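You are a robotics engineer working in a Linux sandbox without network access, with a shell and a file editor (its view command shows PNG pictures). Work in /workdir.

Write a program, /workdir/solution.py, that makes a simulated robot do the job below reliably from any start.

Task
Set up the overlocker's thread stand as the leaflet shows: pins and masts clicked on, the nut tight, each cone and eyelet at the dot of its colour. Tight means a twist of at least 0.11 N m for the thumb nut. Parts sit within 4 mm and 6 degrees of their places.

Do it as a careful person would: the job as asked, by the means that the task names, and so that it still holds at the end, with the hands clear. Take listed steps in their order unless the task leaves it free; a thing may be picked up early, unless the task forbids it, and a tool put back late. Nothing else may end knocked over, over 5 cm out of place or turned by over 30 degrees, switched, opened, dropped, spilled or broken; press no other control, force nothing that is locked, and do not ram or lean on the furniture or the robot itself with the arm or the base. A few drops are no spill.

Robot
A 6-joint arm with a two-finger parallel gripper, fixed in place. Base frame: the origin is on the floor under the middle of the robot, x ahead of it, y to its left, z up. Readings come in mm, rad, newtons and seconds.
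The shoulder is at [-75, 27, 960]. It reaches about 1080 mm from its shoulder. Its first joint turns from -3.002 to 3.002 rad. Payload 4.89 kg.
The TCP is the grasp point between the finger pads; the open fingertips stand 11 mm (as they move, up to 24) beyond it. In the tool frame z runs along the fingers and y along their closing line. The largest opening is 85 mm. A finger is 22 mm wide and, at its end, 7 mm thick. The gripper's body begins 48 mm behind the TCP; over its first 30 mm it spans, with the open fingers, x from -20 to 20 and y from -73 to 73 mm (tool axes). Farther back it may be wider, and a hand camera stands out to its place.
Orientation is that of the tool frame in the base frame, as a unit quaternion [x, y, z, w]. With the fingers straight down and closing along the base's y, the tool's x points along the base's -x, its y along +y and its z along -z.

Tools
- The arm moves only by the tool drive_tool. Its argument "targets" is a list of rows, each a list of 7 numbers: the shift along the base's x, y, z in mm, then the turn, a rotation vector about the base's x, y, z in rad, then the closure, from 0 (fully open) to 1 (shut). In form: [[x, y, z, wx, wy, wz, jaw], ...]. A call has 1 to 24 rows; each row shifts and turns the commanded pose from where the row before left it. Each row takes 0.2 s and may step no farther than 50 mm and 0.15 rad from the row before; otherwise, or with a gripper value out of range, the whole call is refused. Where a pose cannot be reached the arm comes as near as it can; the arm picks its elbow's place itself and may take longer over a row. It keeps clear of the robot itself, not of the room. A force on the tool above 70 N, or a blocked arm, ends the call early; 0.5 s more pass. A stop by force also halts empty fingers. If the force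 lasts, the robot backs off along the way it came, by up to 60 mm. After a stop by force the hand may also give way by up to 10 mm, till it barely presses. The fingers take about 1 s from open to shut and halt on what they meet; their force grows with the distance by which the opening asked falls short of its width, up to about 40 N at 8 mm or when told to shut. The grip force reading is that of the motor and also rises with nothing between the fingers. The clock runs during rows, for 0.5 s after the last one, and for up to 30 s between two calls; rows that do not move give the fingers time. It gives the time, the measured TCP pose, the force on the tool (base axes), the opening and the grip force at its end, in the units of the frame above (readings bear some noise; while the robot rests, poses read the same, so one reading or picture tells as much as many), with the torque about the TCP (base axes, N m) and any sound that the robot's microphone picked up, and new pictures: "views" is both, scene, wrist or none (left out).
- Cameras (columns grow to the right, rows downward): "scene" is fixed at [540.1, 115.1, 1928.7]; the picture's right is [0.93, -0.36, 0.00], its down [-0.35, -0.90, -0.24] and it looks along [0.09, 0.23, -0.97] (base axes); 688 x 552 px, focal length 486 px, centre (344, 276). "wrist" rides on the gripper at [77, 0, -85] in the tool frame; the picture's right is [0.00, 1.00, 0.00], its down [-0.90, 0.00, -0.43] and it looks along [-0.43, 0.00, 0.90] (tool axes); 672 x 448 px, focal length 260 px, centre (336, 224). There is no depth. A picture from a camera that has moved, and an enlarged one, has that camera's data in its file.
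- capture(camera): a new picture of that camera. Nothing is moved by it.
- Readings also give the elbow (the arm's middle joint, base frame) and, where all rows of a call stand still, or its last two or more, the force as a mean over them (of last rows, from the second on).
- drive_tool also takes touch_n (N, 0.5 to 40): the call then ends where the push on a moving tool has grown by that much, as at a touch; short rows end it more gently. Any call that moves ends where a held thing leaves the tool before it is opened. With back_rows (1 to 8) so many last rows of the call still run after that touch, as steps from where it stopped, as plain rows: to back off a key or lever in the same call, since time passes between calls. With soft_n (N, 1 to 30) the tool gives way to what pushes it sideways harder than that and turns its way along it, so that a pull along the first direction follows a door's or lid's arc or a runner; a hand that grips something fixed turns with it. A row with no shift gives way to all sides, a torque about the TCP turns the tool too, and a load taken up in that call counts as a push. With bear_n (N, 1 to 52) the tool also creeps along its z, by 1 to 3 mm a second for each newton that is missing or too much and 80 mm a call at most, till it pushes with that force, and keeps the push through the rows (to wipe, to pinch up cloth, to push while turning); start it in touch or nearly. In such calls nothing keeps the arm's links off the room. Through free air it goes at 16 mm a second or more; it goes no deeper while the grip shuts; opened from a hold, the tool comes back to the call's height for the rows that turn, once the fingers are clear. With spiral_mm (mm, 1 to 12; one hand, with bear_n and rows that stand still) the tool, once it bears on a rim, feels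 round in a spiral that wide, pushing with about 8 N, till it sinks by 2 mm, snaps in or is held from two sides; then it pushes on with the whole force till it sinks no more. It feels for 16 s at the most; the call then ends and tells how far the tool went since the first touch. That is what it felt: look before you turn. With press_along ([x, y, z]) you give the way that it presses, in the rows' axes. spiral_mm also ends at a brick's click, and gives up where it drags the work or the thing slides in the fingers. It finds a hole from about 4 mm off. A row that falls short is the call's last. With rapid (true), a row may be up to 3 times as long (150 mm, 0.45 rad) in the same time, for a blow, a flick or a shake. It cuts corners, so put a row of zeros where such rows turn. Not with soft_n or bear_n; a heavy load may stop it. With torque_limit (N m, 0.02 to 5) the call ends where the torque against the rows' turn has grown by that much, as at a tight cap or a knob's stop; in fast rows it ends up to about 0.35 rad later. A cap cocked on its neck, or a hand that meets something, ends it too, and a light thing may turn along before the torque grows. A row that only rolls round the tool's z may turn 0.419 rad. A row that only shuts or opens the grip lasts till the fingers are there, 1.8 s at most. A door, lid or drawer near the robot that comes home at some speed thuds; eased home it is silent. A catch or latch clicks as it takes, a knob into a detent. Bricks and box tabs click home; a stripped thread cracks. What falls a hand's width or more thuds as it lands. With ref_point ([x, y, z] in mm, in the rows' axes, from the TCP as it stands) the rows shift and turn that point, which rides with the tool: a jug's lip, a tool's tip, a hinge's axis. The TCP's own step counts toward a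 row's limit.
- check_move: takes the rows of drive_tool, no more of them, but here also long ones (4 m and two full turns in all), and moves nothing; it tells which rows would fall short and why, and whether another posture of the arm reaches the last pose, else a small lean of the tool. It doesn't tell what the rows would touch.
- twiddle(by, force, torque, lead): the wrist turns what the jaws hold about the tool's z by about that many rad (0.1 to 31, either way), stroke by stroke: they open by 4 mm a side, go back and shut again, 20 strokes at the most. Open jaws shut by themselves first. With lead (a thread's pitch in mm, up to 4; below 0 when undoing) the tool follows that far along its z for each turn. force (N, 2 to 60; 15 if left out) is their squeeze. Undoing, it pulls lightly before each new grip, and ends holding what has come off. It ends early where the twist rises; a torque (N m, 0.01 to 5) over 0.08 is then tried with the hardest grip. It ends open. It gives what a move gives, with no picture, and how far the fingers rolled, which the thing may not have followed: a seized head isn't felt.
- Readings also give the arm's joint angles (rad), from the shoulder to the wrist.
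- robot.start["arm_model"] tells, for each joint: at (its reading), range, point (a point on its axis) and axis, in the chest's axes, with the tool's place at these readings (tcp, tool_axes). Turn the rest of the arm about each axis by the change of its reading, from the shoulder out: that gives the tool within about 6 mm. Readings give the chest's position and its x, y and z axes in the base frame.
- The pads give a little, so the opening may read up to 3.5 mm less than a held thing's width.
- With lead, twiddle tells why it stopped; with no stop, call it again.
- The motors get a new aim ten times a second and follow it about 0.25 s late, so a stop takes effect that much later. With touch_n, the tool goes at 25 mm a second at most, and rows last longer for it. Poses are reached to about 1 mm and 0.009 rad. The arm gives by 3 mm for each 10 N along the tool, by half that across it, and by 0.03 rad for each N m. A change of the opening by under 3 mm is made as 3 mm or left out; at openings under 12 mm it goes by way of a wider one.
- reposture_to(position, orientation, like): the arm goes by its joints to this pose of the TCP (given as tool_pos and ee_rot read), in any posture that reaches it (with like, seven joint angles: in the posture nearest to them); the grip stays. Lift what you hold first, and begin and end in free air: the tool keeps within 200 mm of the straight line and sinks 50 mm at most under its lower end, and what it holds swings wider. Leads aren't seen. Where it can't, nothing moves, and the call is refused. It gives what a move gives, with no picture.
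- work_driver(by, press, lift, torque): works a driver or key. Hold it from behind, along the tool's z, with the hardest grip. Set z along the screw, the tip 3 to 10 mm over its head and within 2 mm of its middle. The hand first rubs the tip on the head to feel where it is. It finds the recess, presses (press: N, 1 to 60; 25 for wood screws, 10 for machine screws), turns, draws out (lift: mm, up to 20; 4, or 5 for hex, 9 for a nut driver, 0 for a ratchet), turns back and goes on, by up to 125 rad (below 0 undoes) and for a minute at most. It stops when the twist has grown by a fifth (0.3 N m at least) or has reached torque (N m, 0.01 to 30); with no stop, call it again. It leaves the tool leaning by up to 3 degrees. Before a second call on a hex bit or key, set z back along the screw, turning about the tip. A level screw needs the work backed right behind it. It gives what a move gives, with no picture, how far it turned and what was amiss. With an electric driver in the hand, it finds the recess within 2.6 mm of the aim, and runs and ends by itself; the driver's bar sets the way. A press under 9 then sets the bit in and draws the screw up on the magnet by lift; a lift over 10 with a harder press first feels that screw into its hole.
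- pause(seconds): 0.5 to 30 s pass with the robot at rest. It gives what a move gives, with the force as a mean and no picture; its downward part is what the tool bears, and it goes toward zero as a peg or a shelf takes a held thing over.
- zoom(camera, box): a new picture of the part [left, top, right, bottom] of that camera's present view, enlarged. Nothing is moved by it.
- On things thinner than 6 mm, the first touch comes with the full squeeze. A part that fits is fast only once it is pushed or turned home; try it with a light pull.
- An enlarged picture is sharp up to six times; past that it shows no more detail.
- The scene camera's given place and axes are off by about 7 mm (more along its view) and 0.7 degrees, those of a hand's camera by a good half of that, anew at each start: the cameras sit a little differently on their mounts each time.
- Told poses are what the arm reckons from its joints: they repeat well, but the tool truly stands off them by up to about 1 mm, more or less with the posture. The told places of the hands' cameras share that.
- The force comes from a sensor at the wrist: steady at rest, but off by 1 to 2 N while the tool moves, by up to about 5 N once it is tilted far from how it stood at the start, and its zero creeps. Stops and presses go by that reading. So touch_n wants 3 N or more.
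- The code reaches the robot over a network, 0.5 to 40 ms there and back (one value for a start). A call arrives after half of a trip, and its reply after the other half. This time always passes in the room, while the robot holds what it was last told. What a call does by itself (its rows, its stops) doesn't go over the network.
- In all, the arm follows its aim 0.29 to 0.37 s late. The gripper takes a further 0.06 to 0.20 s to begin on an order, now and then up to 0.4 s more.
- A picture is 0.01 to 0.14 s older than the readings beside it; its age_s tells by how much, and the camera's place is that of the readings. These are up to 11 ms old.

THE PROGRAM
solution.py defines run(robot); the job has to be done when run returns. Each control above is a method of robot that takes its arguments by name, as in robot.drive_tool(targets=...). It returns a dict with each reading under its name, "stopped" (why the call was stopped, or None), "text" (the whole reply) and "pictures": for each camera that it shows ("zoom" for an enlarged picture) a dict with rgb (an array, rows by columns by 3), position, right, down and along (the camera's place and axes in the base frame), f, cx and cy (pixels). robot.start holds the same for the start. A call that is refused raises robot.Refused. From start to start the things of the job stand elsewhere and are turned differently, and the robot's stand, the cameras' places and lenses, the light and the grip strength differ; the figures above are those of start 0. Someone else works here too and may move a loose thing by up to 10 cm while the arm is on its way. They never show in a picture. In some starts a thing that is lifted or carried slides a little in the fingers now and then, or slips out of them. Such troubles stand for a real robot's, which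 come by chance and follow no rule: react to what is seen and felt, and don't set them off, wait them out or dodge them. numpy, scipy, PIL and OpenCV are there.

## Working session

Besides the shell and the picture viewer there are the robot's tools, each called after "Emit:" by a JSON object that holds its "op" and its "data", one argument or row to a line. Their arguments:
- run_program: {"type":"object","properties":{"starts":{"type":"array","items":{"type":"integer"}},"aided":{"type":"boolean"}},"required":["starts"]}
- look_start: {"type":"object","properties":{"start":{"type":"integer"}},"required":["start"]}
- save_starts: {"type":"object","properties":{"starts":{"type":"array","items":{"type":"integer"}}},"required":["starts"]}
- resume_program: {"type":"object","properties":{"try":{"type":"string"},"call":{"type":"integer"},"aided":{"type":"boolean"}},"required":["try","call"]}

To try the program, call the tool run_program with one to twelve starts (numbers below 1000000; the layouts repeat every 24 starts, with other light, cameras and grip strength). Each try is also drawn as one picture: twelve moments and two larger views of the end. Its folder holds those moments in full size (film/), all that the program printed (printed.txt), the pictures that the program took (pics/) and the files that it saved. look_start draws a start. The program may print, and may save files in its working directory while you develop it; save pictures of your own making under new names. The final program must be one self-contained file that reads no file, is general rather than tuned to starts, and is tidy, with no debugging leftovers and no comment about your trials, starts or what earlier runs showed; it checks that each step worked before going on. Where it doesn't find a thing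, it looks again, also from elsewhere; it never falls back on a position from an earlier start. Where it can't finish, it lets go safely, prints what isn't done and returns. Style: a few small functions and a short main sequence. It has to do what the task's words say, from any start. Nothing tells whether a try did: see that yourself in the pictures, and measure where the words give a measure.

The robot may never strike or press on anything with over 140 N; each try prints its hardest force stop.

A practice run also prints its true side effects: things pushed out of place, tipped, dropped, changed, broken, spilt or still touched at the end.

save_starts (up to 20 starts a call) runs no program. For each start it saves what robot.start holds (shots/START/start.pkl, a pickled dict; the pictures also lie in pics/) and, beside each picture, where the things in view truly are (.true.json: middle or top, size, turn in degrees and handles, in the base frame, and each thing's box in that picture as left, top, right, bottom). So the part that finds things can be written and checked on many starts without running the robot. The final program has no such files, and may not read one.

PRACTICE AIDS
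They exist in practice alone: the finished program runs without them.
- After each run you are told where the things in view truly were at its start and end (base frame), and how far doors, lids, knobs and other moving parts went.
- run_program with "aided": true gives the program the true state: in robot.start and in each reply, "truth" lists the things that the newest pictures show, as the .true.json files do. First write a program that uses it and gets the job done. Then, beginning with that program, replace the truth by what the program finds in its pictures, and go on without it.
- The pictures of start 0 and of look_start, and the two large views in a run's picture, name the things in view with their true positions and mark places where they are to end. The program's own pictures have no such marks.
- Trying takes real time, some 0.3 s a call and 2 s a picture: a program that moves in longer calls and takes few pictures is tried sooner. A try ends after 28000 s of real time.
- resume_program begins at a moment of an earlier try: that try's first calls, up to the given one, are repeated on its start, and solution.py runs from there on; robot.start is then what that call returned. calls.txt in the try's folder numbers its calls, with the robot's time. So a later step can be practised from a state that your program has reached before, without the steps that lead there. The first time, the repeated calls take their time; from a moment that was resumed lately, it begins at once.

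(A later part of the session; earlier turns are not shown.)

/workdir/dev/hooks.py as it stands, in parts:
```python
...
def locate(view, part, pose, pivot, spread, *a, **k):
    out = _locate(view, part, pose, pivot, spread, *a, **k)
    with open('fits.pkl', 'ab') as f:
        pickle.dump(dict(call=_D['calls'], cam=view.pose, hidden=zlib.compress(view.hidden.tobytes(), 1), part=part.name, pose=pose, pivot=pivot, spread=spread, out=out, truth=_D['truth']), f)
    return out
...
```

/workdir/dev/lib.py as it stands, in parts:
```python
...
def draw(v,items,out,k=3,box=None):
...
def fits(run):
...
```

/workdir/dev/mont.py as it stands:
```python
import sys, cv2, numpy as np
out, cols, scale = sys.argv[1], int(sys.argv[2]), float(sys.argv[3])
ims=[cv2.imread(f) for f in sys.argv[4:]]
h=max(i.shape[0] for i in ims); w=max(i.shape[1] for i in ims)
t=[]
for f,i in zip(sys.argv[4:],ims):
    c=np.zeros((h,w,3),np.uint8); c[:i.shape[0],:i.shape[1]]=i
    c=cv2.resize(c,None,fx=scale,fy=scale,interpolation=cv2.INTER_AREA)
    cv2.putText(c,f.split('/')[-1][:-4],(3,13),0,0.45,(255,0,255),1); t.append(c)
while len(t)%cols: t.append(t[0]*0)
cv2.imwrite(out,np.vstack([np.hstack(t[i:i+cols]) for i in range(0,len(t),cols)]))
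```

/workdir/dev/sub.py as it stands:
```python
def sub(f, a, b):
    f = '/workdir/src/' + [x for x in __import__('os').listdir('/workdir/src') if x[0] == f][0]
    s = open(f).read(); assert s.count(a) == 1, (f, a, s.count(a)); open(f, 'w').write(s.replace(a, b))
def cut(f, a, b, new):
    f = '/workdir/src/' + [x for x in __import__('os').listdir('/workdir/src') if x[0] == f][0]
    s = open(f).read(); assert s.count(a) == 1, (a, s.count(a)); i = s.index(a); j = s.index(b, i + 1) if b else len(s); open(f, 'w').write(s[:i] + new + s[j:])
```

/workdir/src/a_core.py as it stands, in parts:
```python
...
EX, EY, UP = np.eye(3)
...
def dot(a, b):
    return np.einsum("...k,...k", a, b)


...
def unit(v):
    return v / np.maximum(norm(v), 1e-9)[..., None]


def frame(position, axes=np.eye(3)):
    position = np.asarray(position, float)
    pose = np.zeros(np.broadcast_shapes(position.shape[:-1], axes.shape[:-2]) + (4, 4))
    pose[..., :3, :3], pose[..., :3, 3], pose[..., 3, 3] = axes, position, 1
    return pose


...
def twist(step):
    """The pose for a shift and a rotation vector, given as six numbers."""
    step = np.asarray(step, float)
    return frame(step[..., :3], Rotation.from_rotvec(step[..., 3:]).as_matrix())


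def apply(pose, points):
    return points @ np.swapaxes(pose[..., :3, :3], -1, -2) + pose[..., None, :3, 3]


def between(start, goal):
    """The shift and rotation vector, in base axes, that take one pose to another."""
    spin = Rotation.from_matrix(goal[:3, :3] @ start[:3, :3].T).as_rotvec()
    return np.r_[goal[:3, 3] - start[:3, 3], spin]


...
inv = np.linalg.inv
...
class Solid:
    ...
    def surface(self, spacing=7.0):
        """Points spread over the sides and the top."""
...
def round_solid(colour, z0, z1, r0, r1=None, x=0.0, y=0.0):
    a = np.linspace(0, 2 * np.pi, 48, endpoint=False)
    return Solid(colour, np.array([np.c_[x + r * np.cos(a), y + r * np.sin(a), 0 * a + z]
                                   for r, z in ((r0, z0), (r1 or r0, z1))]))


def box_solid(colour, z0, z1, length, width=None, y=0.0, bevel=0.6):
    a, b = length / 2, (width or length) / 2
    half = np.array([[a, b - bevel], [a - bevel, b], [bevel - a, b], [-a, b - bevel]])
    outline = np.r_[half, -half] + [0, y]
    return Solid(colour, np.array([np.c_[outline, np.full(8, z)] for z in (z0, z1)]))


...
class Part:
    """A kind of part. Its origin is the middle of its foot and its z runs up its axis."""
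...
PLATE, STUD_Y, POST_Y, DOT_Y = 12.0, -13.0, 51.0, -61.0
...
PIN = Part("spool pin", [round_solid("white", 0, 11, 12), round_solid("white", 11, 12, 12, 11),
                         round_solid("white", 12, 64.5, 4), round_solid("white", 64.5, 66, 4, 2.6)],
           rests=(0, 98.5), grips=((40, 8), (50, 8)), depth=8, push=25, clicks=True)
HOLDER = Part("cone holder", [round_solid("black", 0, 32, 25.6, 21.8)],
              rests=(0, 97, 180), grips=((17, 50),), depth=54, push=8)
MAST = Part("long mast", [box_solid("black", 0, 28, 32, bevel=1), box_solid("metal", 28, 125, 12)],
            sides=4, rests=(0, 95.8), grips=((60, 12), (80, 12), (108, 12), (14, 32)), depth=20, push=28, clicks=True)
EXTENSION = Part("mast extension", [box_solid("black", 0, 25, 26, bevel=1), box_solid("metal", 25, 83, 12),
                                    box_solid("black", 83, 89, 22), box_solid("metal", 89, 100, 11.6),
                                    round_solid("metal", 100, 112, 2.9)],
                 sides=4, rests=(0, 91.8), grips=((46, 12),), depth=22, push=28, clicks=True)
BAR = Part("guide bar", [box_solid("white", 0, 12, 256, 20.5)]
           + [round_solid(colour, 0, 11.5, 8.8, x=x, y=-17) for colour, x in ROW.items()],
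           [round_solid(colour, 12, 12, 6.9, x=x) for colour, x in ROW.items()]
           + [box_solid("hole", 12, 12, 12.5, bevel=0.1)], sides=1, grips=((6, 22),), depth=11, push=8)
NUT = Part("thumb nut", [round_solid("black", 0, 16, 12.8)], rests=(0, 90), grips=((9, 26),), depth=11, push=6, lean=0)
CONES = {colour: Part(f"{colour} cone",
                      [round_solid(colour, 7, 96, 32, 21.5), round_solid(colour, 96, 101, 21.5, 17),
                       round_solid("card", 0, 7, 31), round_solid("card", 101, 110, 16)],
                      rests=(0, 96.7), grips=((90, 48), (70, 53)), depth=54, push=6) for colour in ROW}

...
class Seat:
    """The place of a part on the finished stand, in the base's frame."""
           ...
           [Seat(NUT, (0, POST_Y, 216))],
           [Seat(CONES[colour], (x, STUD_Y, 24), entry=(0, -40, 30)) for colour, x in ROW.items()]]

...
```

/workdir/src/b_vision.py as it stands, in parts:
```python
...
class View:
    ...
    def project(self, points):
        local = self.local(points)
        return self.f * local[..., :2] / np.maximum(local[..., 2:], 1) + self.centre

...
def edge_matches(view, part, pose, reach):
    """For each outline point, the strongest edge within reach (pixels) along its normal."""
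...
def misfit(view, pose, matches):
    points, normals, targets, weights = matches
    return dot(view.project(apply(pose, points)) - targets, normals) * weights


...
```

View /tmp/m.png

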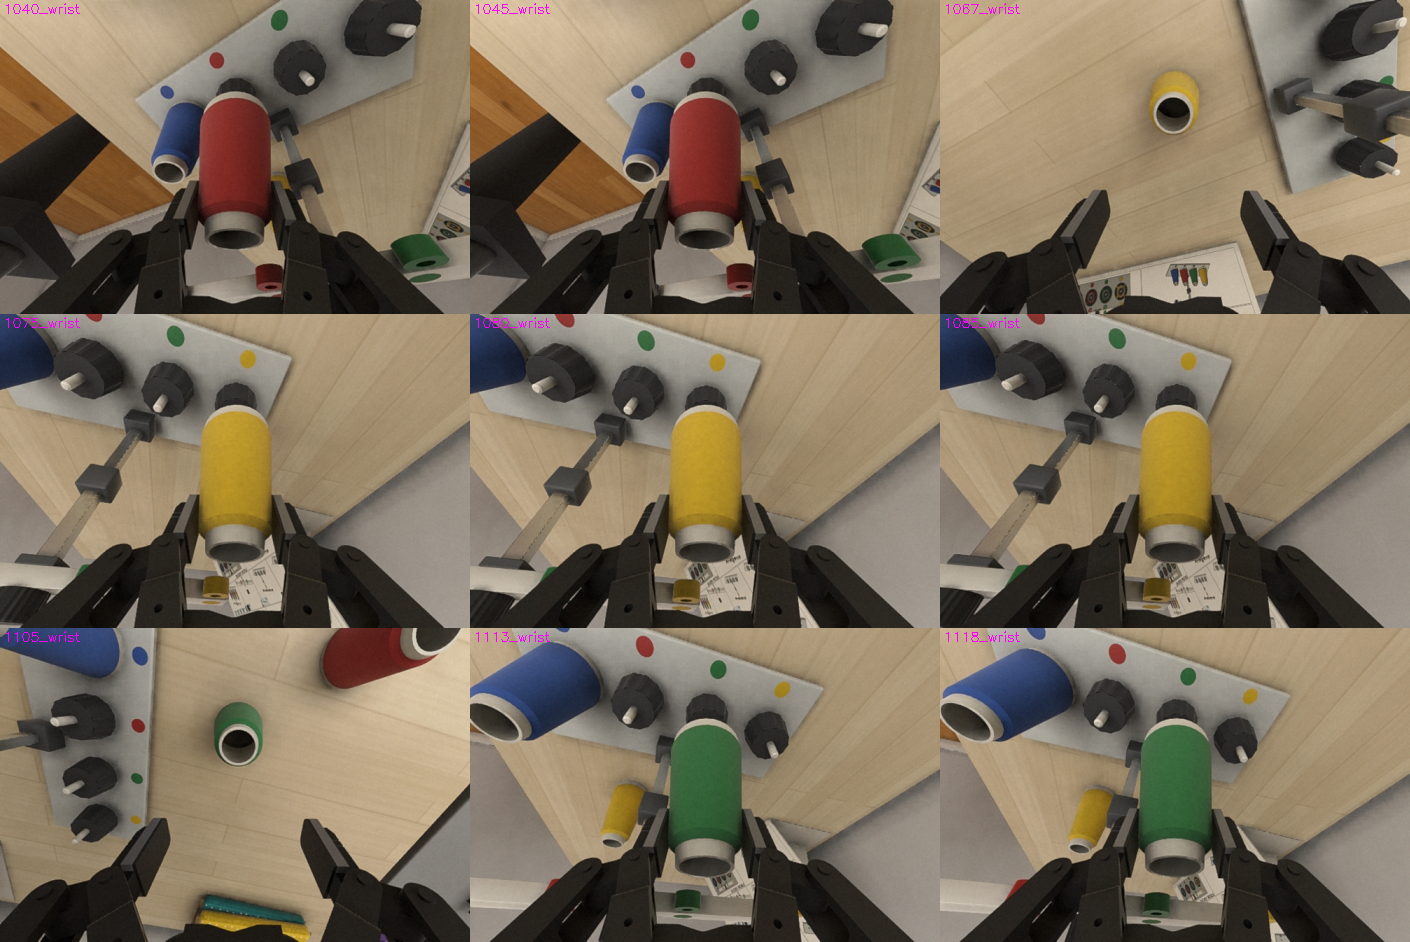

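```bash
cd /workdir && sed -i 's/for f in sorted(glob.glob(f.runs\/{run}\/pics\/\*wrist.png.))\]/for f in sorted(glob.glob(f"runs\/{run}\/pics\/*wrist.png"),key=lambda f:int(os.path.basename(f).split("_")[0]))]/' dev/lib.py && cat > /tmp/t.py <<'EOF'
exec(open('/workdir/dev/lib.py').read())
F=fits('023_start0')+fits('016_start0')
H=[d for d in F if d['spread'][0]==8]
pick=[[d for d in H if d['part'].name==n][0] for n in ('thumb nut','yellow cone','green cone','mast extension','guide bar')]
for n,d in enumerate(pick):
    draw(d['view'],[(d['part'],d['pose']),(d['part'],d['out'][0])],f'/tmp/o{n}.png',k=4 if n<4 else 2,box=True)
EOF
python3 /tmp/t.py; python3 dev/mont.py /tmp/m.png 5 0.75 /tmp/o[0-4].png
```

```text
(no output)
```

View /tmp/m.png

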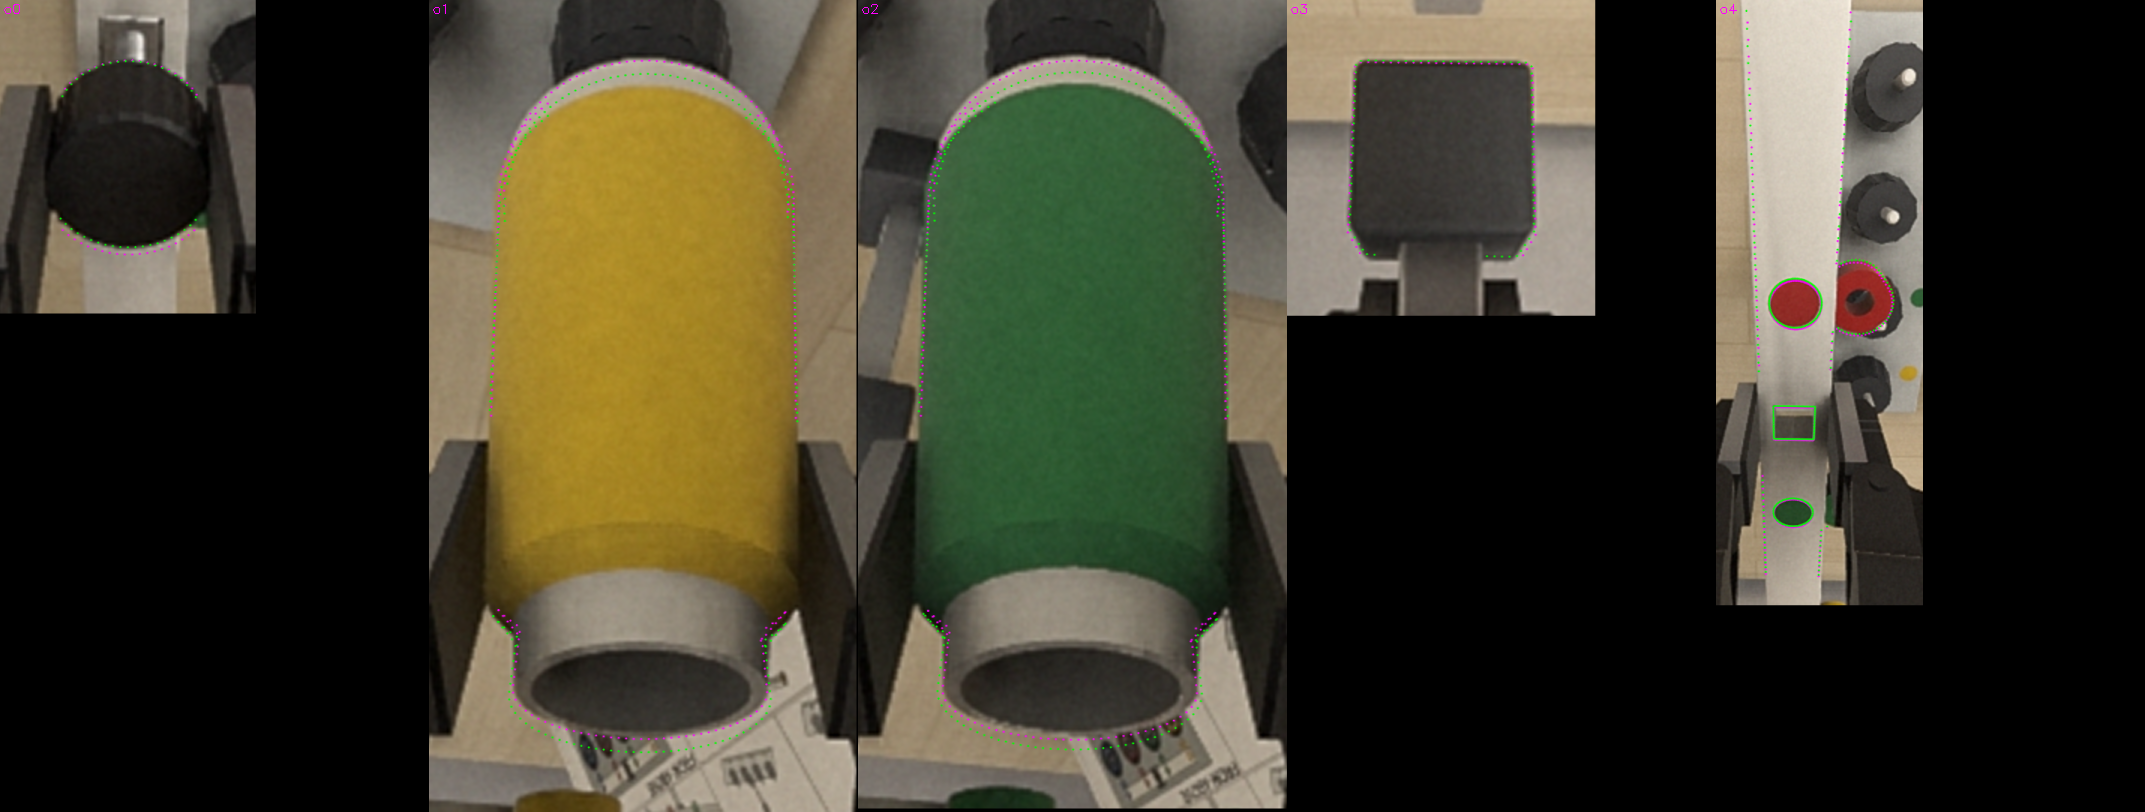

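```bash
cd /workdir && cat > dev/dims.py <<'EOF'
exec(open('/workdir/dev/lib.py').read())
F=[d for r in sys.argv[1:] for d in fits(r)]
def obs(part):
    out=[]; prev=None
    for d in F:
        same=d['part'].name.split()[-1]==part.name.split()[-1] and d['part'].name!='cone holder' or d['part'] is part
        s=list(d['spread'])
        if same and s[0]==8 and prev=='ex': out.append((d['view'],d['pose'],[.4,.4,.4,.005,.005,.005]))
        if same and s[0]==4:
            p=d['out'][0].copy(); p[2,3]-=apply(p,part.points)[:,2].min()-740.2
            out.append((d['view'],p,[3,3,.3,.002,.002,.03]))
        if s[0]==4: prev='ex'
        elif s[0]==8: prev=None
    return out[:16]
for part in [PIN,HOLDER,MAST,EXTENSION,BAR,NUT,CONES['red']]:
    O=obs(part)
    if not O: continue
    S=part.solids+part.marks; n=len(S)*4; tot=np.zeros(n); steps=np.zeros((len(O),6)); poses=[o[1] for o in O]
    for it in range(6):
        A=[];b=[]
        for k,((v,_,sg),pose) in enumerate(zip(O,poses)):
            pts,nr,tg,w=edge_matches(v,part,pose,4 if it<3 else 2.5)
            r=dot(v.project(apply(pose,pts))-tg,nr)
            J=np.zeros((len(pts),n+6*len(O)))
            dn=lambda P:dot(v.project(P)-v.project(apply(pose,pts)),nr)*100
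            own=np.array([cKDTree(s.surface(.7)).query(pts)[0]+1e-3*i for i,s in enumerate(S)]).argmin(0)
            for i,s in enumerate(S):
                z0,z1=s.rims[:,0,2]; t=np.clip((pts[:,2]-z0)/max(z1-z0,1e-6),0,1); c=s.rims[0].mean(0); rad=(pts-c)*[1,1,0]
                if len(s.rims[0])==8:
                    h=np.ptp(s.rims[0],axis=0)/2+1e-9; rad=np.sign(rad)*(abs(rad)>h-1.5)*[1,1,0]
                else: rad=unit(rad)
                m=own==i
                J[m,4*i]=(dn(apply(pose,pts+.01*rad))*(1-t))[m]; J[m,4*i+1]=(dn(apply(pose,pts+.01*rad))*t)[m]
                J[m,4*i+2]=(dn(apply(pose,pts+.01*UP))*(1-t))[m]; J[m,4*i+3]=(dn(apply(pose,pts+.01*UP))*t)[m]
            piv=frame(apply(pose,part.middle)[0])
            for j in range(6): J[:,n+6*k+j]=dn(apply(piv@twist(np.eye(6)[j]*.01)@inv(piv)@pose,pts))
            ww=w/np.sqrt(1+(r/1.0)**2)/.4*np.sqrt(25/len(pts)); A.append(J*ww[:,None]); b.append(-r*ww)
        pr=np.r_[np.tile([1/1.5,1/1.5,1/3,1/3],len(S)),1/np.concatenate([o[2] for o in O])]; pr[2]=30
        x=np.linalg.lstsq(np.r_[np.concatenate(A),np.diag(pr)],np.r_[np.concatenate(b),-pr*np.r_[tot,steps.ravel()]])[0]
        tot+=x[:n]; steps+=x[n:].reshape(-1,6)
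        for k in range(len(O)):
            piv=frame(apply(poses[k],part.middle)[0]); poses[k]=piv@twist(x[n+6*k:n+6*k+6])@inv(piv)@poses[k]
        for i,s in enumerate(S):
            for e in (0,1):
                rad=(s.rims[e]-s.rims[e].mean(0)); rad=np.sign(rad)*[1,1,0] if len(rad)==8 else unit(rad)
                s.rims[e]+=rad*x[4*i+e]+UP*x[4*i+2+e]
    cov=np.sqrt(np.diag(inv(np.concatenate(A).T@np.concatenate(A)+np.diag(pr**2))))
    print(part.name,len(O),'views')
    for i,s in enumerate(S): print('   ',s.colour,'z',s.rims[:,0,2],'half',np.ptp(s.rims[:,:,1],axis=1)/2,'change',tot[4*i:4*i+4],'sd',cov[4*i:4*i+4])
EOF
python3 - <<'EOF'
exec(open('/workdir/dev/sub.py').read())
sub('a','round_solid(colour, 7, 96, 32, 21.5)','round_solid(colour, 10, 96, 30.5, 21.5)')
sub('a','round_solid("card", 0, 7, 31)','round_solid("card", 0, 10, 31, 29.5)')
EOF
python3 dev/dims.py 015_start0 016_start0 017_start0 023_start0
```

```text
cone holder 4 views
    black z [-0.   31.51] half [25.33 21.28] change [-0.27 -0.52 -0.   -0.49] sd [0.09 0.1  0.03 0.2 ]
long mast 11 views
    black z [-0.   22.82] half [15.71 15.99] change [-0.29 -0.01 -0.   -5.18] sd [0.07 0.04 0.03 0.33]
    metal z [ 28.01 123.66] half [6.29 5.38] change [ 0.29 -0.62  0.01 -1.34] sd [0.32 0.13 3.   0.7 ]
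mast extension 2 views
    black z [-0.   24.38] half [12.87 12.86] change [-0.13 -0.14 -0.   -0.62] sd [0.1  0.08 0.03 0.21]
    metal z [25. 83.] half [6. 6.] change [-0. -0.  0. -0.] sd [1.5 1.5 3.  3. ]
    black z [83.09 85.31] half [10.84 10.94] change [-0.16 -0.06  0.09 -3.69] sd [0.61 0.14 2.91 1.36]
    metal z [ 89.   100.76] half [5.8  6.89] change [-0.    1.09 -0.    0.76] sd [1.5  0.73 3.   2.62]
    metal z [100.   112.65] half [2.9  3.57] change [-0.    0.67 -0.    0.65] sd [1.5  1.01 3.   2.79]
guide bar 2 views
    white z [-0.   10.57] half [10.58 11.12] change [ 0.33  0.87 -0.   -1.43] sd [0.21 0.13 0.03 0.77]
    yellow z [ 0.06 10.51] half [8.22 9.42] change [-0.58  0.62  0.06 -0.99] sd [0.84 0.44 2.17 1.15]
    green z [ 0.12 10.26] half [8.4  9.03] change [-0.4   0.23  0.12 -1.24] sd [0.62 0.32 2.97 1.13]
    red z [ 1.13 10.45] half [8.94 9.35] change [ 0.14  0.55  1.13 -1.05] sd [0.44 0.28 1.92 1.01]
    blue z [ 0.68 10.61] half [8.71 9.05] change [-0.09  0.25  0.68 -0.89] sd [0.78 0.77 1.79 1.53]
    yellow z [15.03 12.  ] half [5.38 6.9 ] change [-1.52 -0.    3.03 -0.  ] sd [0.16 1.5  0.59 3.  ]
    green z [12.45 12.  ] half [5.83 6.9 ] change [-1.07  0.    0.45 -0.  ] sd [0.11 1.5  0.44 3.  ]
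    red z [12.5 12. ] half [6.03 6.9 ] change [-0.87 -0.    0.5   0.  ] sd [0.08 1.5  0.71 3.  ]
    blue z [13.16 12.  ] half [4.21 6.9 ] change [-2.69  0.    1.16  0.  ] sd [0.27 1.5  0.68 3.  ]
    hole z [13.37 12.  ] half [5.18 6.25] change [-1.07  0.    1.37  0.  ] sd [0.25 1.5  0.7  3.  ]
thumb nut 5 views
    black z [-0.   15.22] half [12.2  12.54] change [-0.6  -0.26 -0.   -0.78] sd [0.1  0.06 0.03 0.22]
red cone 16 views
    red z [10.01 96.71] half [31.72 21.44] change [ 1.22 -0.06  0.01  0.71] sd [0.05 0.06 0.03 0.17]
    red z [ 96.1  103.15] half [21.6  16.11] change [ 0.1  -0.89  0.1   2.15] sd [0.1  1.19 0.32 1.5 ]
    card z [-3.52 15.71] half [30.42 31.39] change [-0.58  1.89 -3.52  5.71] sd [0.31 0.13 0.83 1.13]
    card z [101.47 108.27] half [16.99 16.14] change [ 0.99  0.14  0.47 -1.73] sd [0.43 0.17 2.92 0.17]
```

```bash
cd /workdir && python3 - <<'EOF'
exec(open('/workdir/dev/sub.py').read())
sub('a','round_solid("black", 0, 32, 25.6, 21.8)','round_solid("black", 0, 31.7, 25.3, 21.3)')
sub('a','box_solid("black", 0, 28, 32, bevel=1), box_solid("metal", 28, 125, 12)','box_solid("black", 0, 24, 31.8, bevel=1), box_solid("metal", 24, 125, 12)')
sub('a','rests=(0, 95.8), grips=((60, 12), (80, 12), (108, 12), (14, 32))','rests=(0, 95.6), grips=((60, 12), (80, 12), (108, 12), (12, 32))')
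sub('a','256, 20.5','256, 21.8')
sub('a','0, 11.5, 8.8','0, 11.5, 9')
sub('a','12, 12, 6.9','12, 12, 6.6')
sub('a','0, 16, 12.8','0, 15.6, 12.4')
sub('a','Seat(CONES[colour], (x, STUD_Y, 24)','Seat(CONES[colour], (x, STUD_Y, PLATE)')
sub('a','depth=54, push=6) for','depth=66, push=6) for')
EOF
cat > /tmp/t.py <<'EOF'
exec(open('/workdir/dev/lib.py').read())
F=fits('023_start0'); O=[]; prev=None
for d in F:
    s=list(d['spread'])
    if s[0]==8 and prev=='ex' and d['part'].name.endswith(' cone'): O.append(d)
    if s[0] in (4,8): prev='ex' if s[0]==4 else None
O=O[:8]
def mk(p):
    zt,rt,rf,top,z1,r1,z2,r2,rc=p
    return Part('c',[round_solid('red',zt,z1,rt,r1),round_solid('red',z1,z2,r1,r2),round_solid('card',0,zt,rf,rf-1.5),round_solid('card',z2,top,rc+1,rc)])
def cost(p):
    P=mk(p); c=[]
    for d in O:
        m=edge_matches(d['view'],P,d['pose'],3); r=misfit(d['view'],d['pose'],m)/np.maximum(m[3],1e-3); c.append(np.average(np.minimum(abs(r),2),weights=m[3]))
    return np.mean(c)
p=np.array([10,31,31.5,110,96,21.5,101,17,16.]); best=cost(p)
for st in (1.5,1,.5,.5,.25):
    for i in range(len(p)):
        for sg in (1,-1):
            while True:
                q=p.copy(); q[i]+=sg*st; c=cost(q)
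                if c<best-.002: p,best=q,c
                else: break
    print(p,best)
P=mk(p)
for n,d in enumerate(O[:4]):
    pose,sc=locate(d['view'],P,d['pose'],d['tool'],d['spread']); print(sc,between(inv(d['tool'])@d['pose'],inv(d['tool'])@pose))
    draw(d['view'],[(P,d['pose']),(P,pose)],f'/tmp/o{n}.png',k=4,box=True)
EOF
python3 /tmp/t.py; python3 dev/mont.py /tmp/m.png 4 0.75 /tmp/o[0-3].png
```

```text
[ 19.   31.   31.5 108.5  97.5  21.5  99.5  17.   16. ] 0.7401255457256471
[ 19.   31.   32.5 108.5  97.5  21.5  99.5  17.   16. ] 0.7032082748643166
[ 18.5  31.   32.  109.   97.5  21.5  99.5  17.5  16. ] 0.6547029936562943
[ 18.5  31.   32.  109.   97.5  21.5  99.5  17.5  16. ] 0.6547029936562943
[ 18.5   31.    32.   109.    97.5   21.5   99.5   17.5   16.25] 0.6484236505667192
0.9343334408131553 [-0.61 -0.    0.29 -0.    0.    0.  ]
0.9277786539607147 [-0.14  0.    0.23 -0.   -0.   -0.  ]
0.9098419704630623 [-0.53 -0.   -0.49  0.   -0.04 -0.  ]
0.9457290235688001 [ 0.65  0.   -0.07 -0.   -0.   -0.  ]
```

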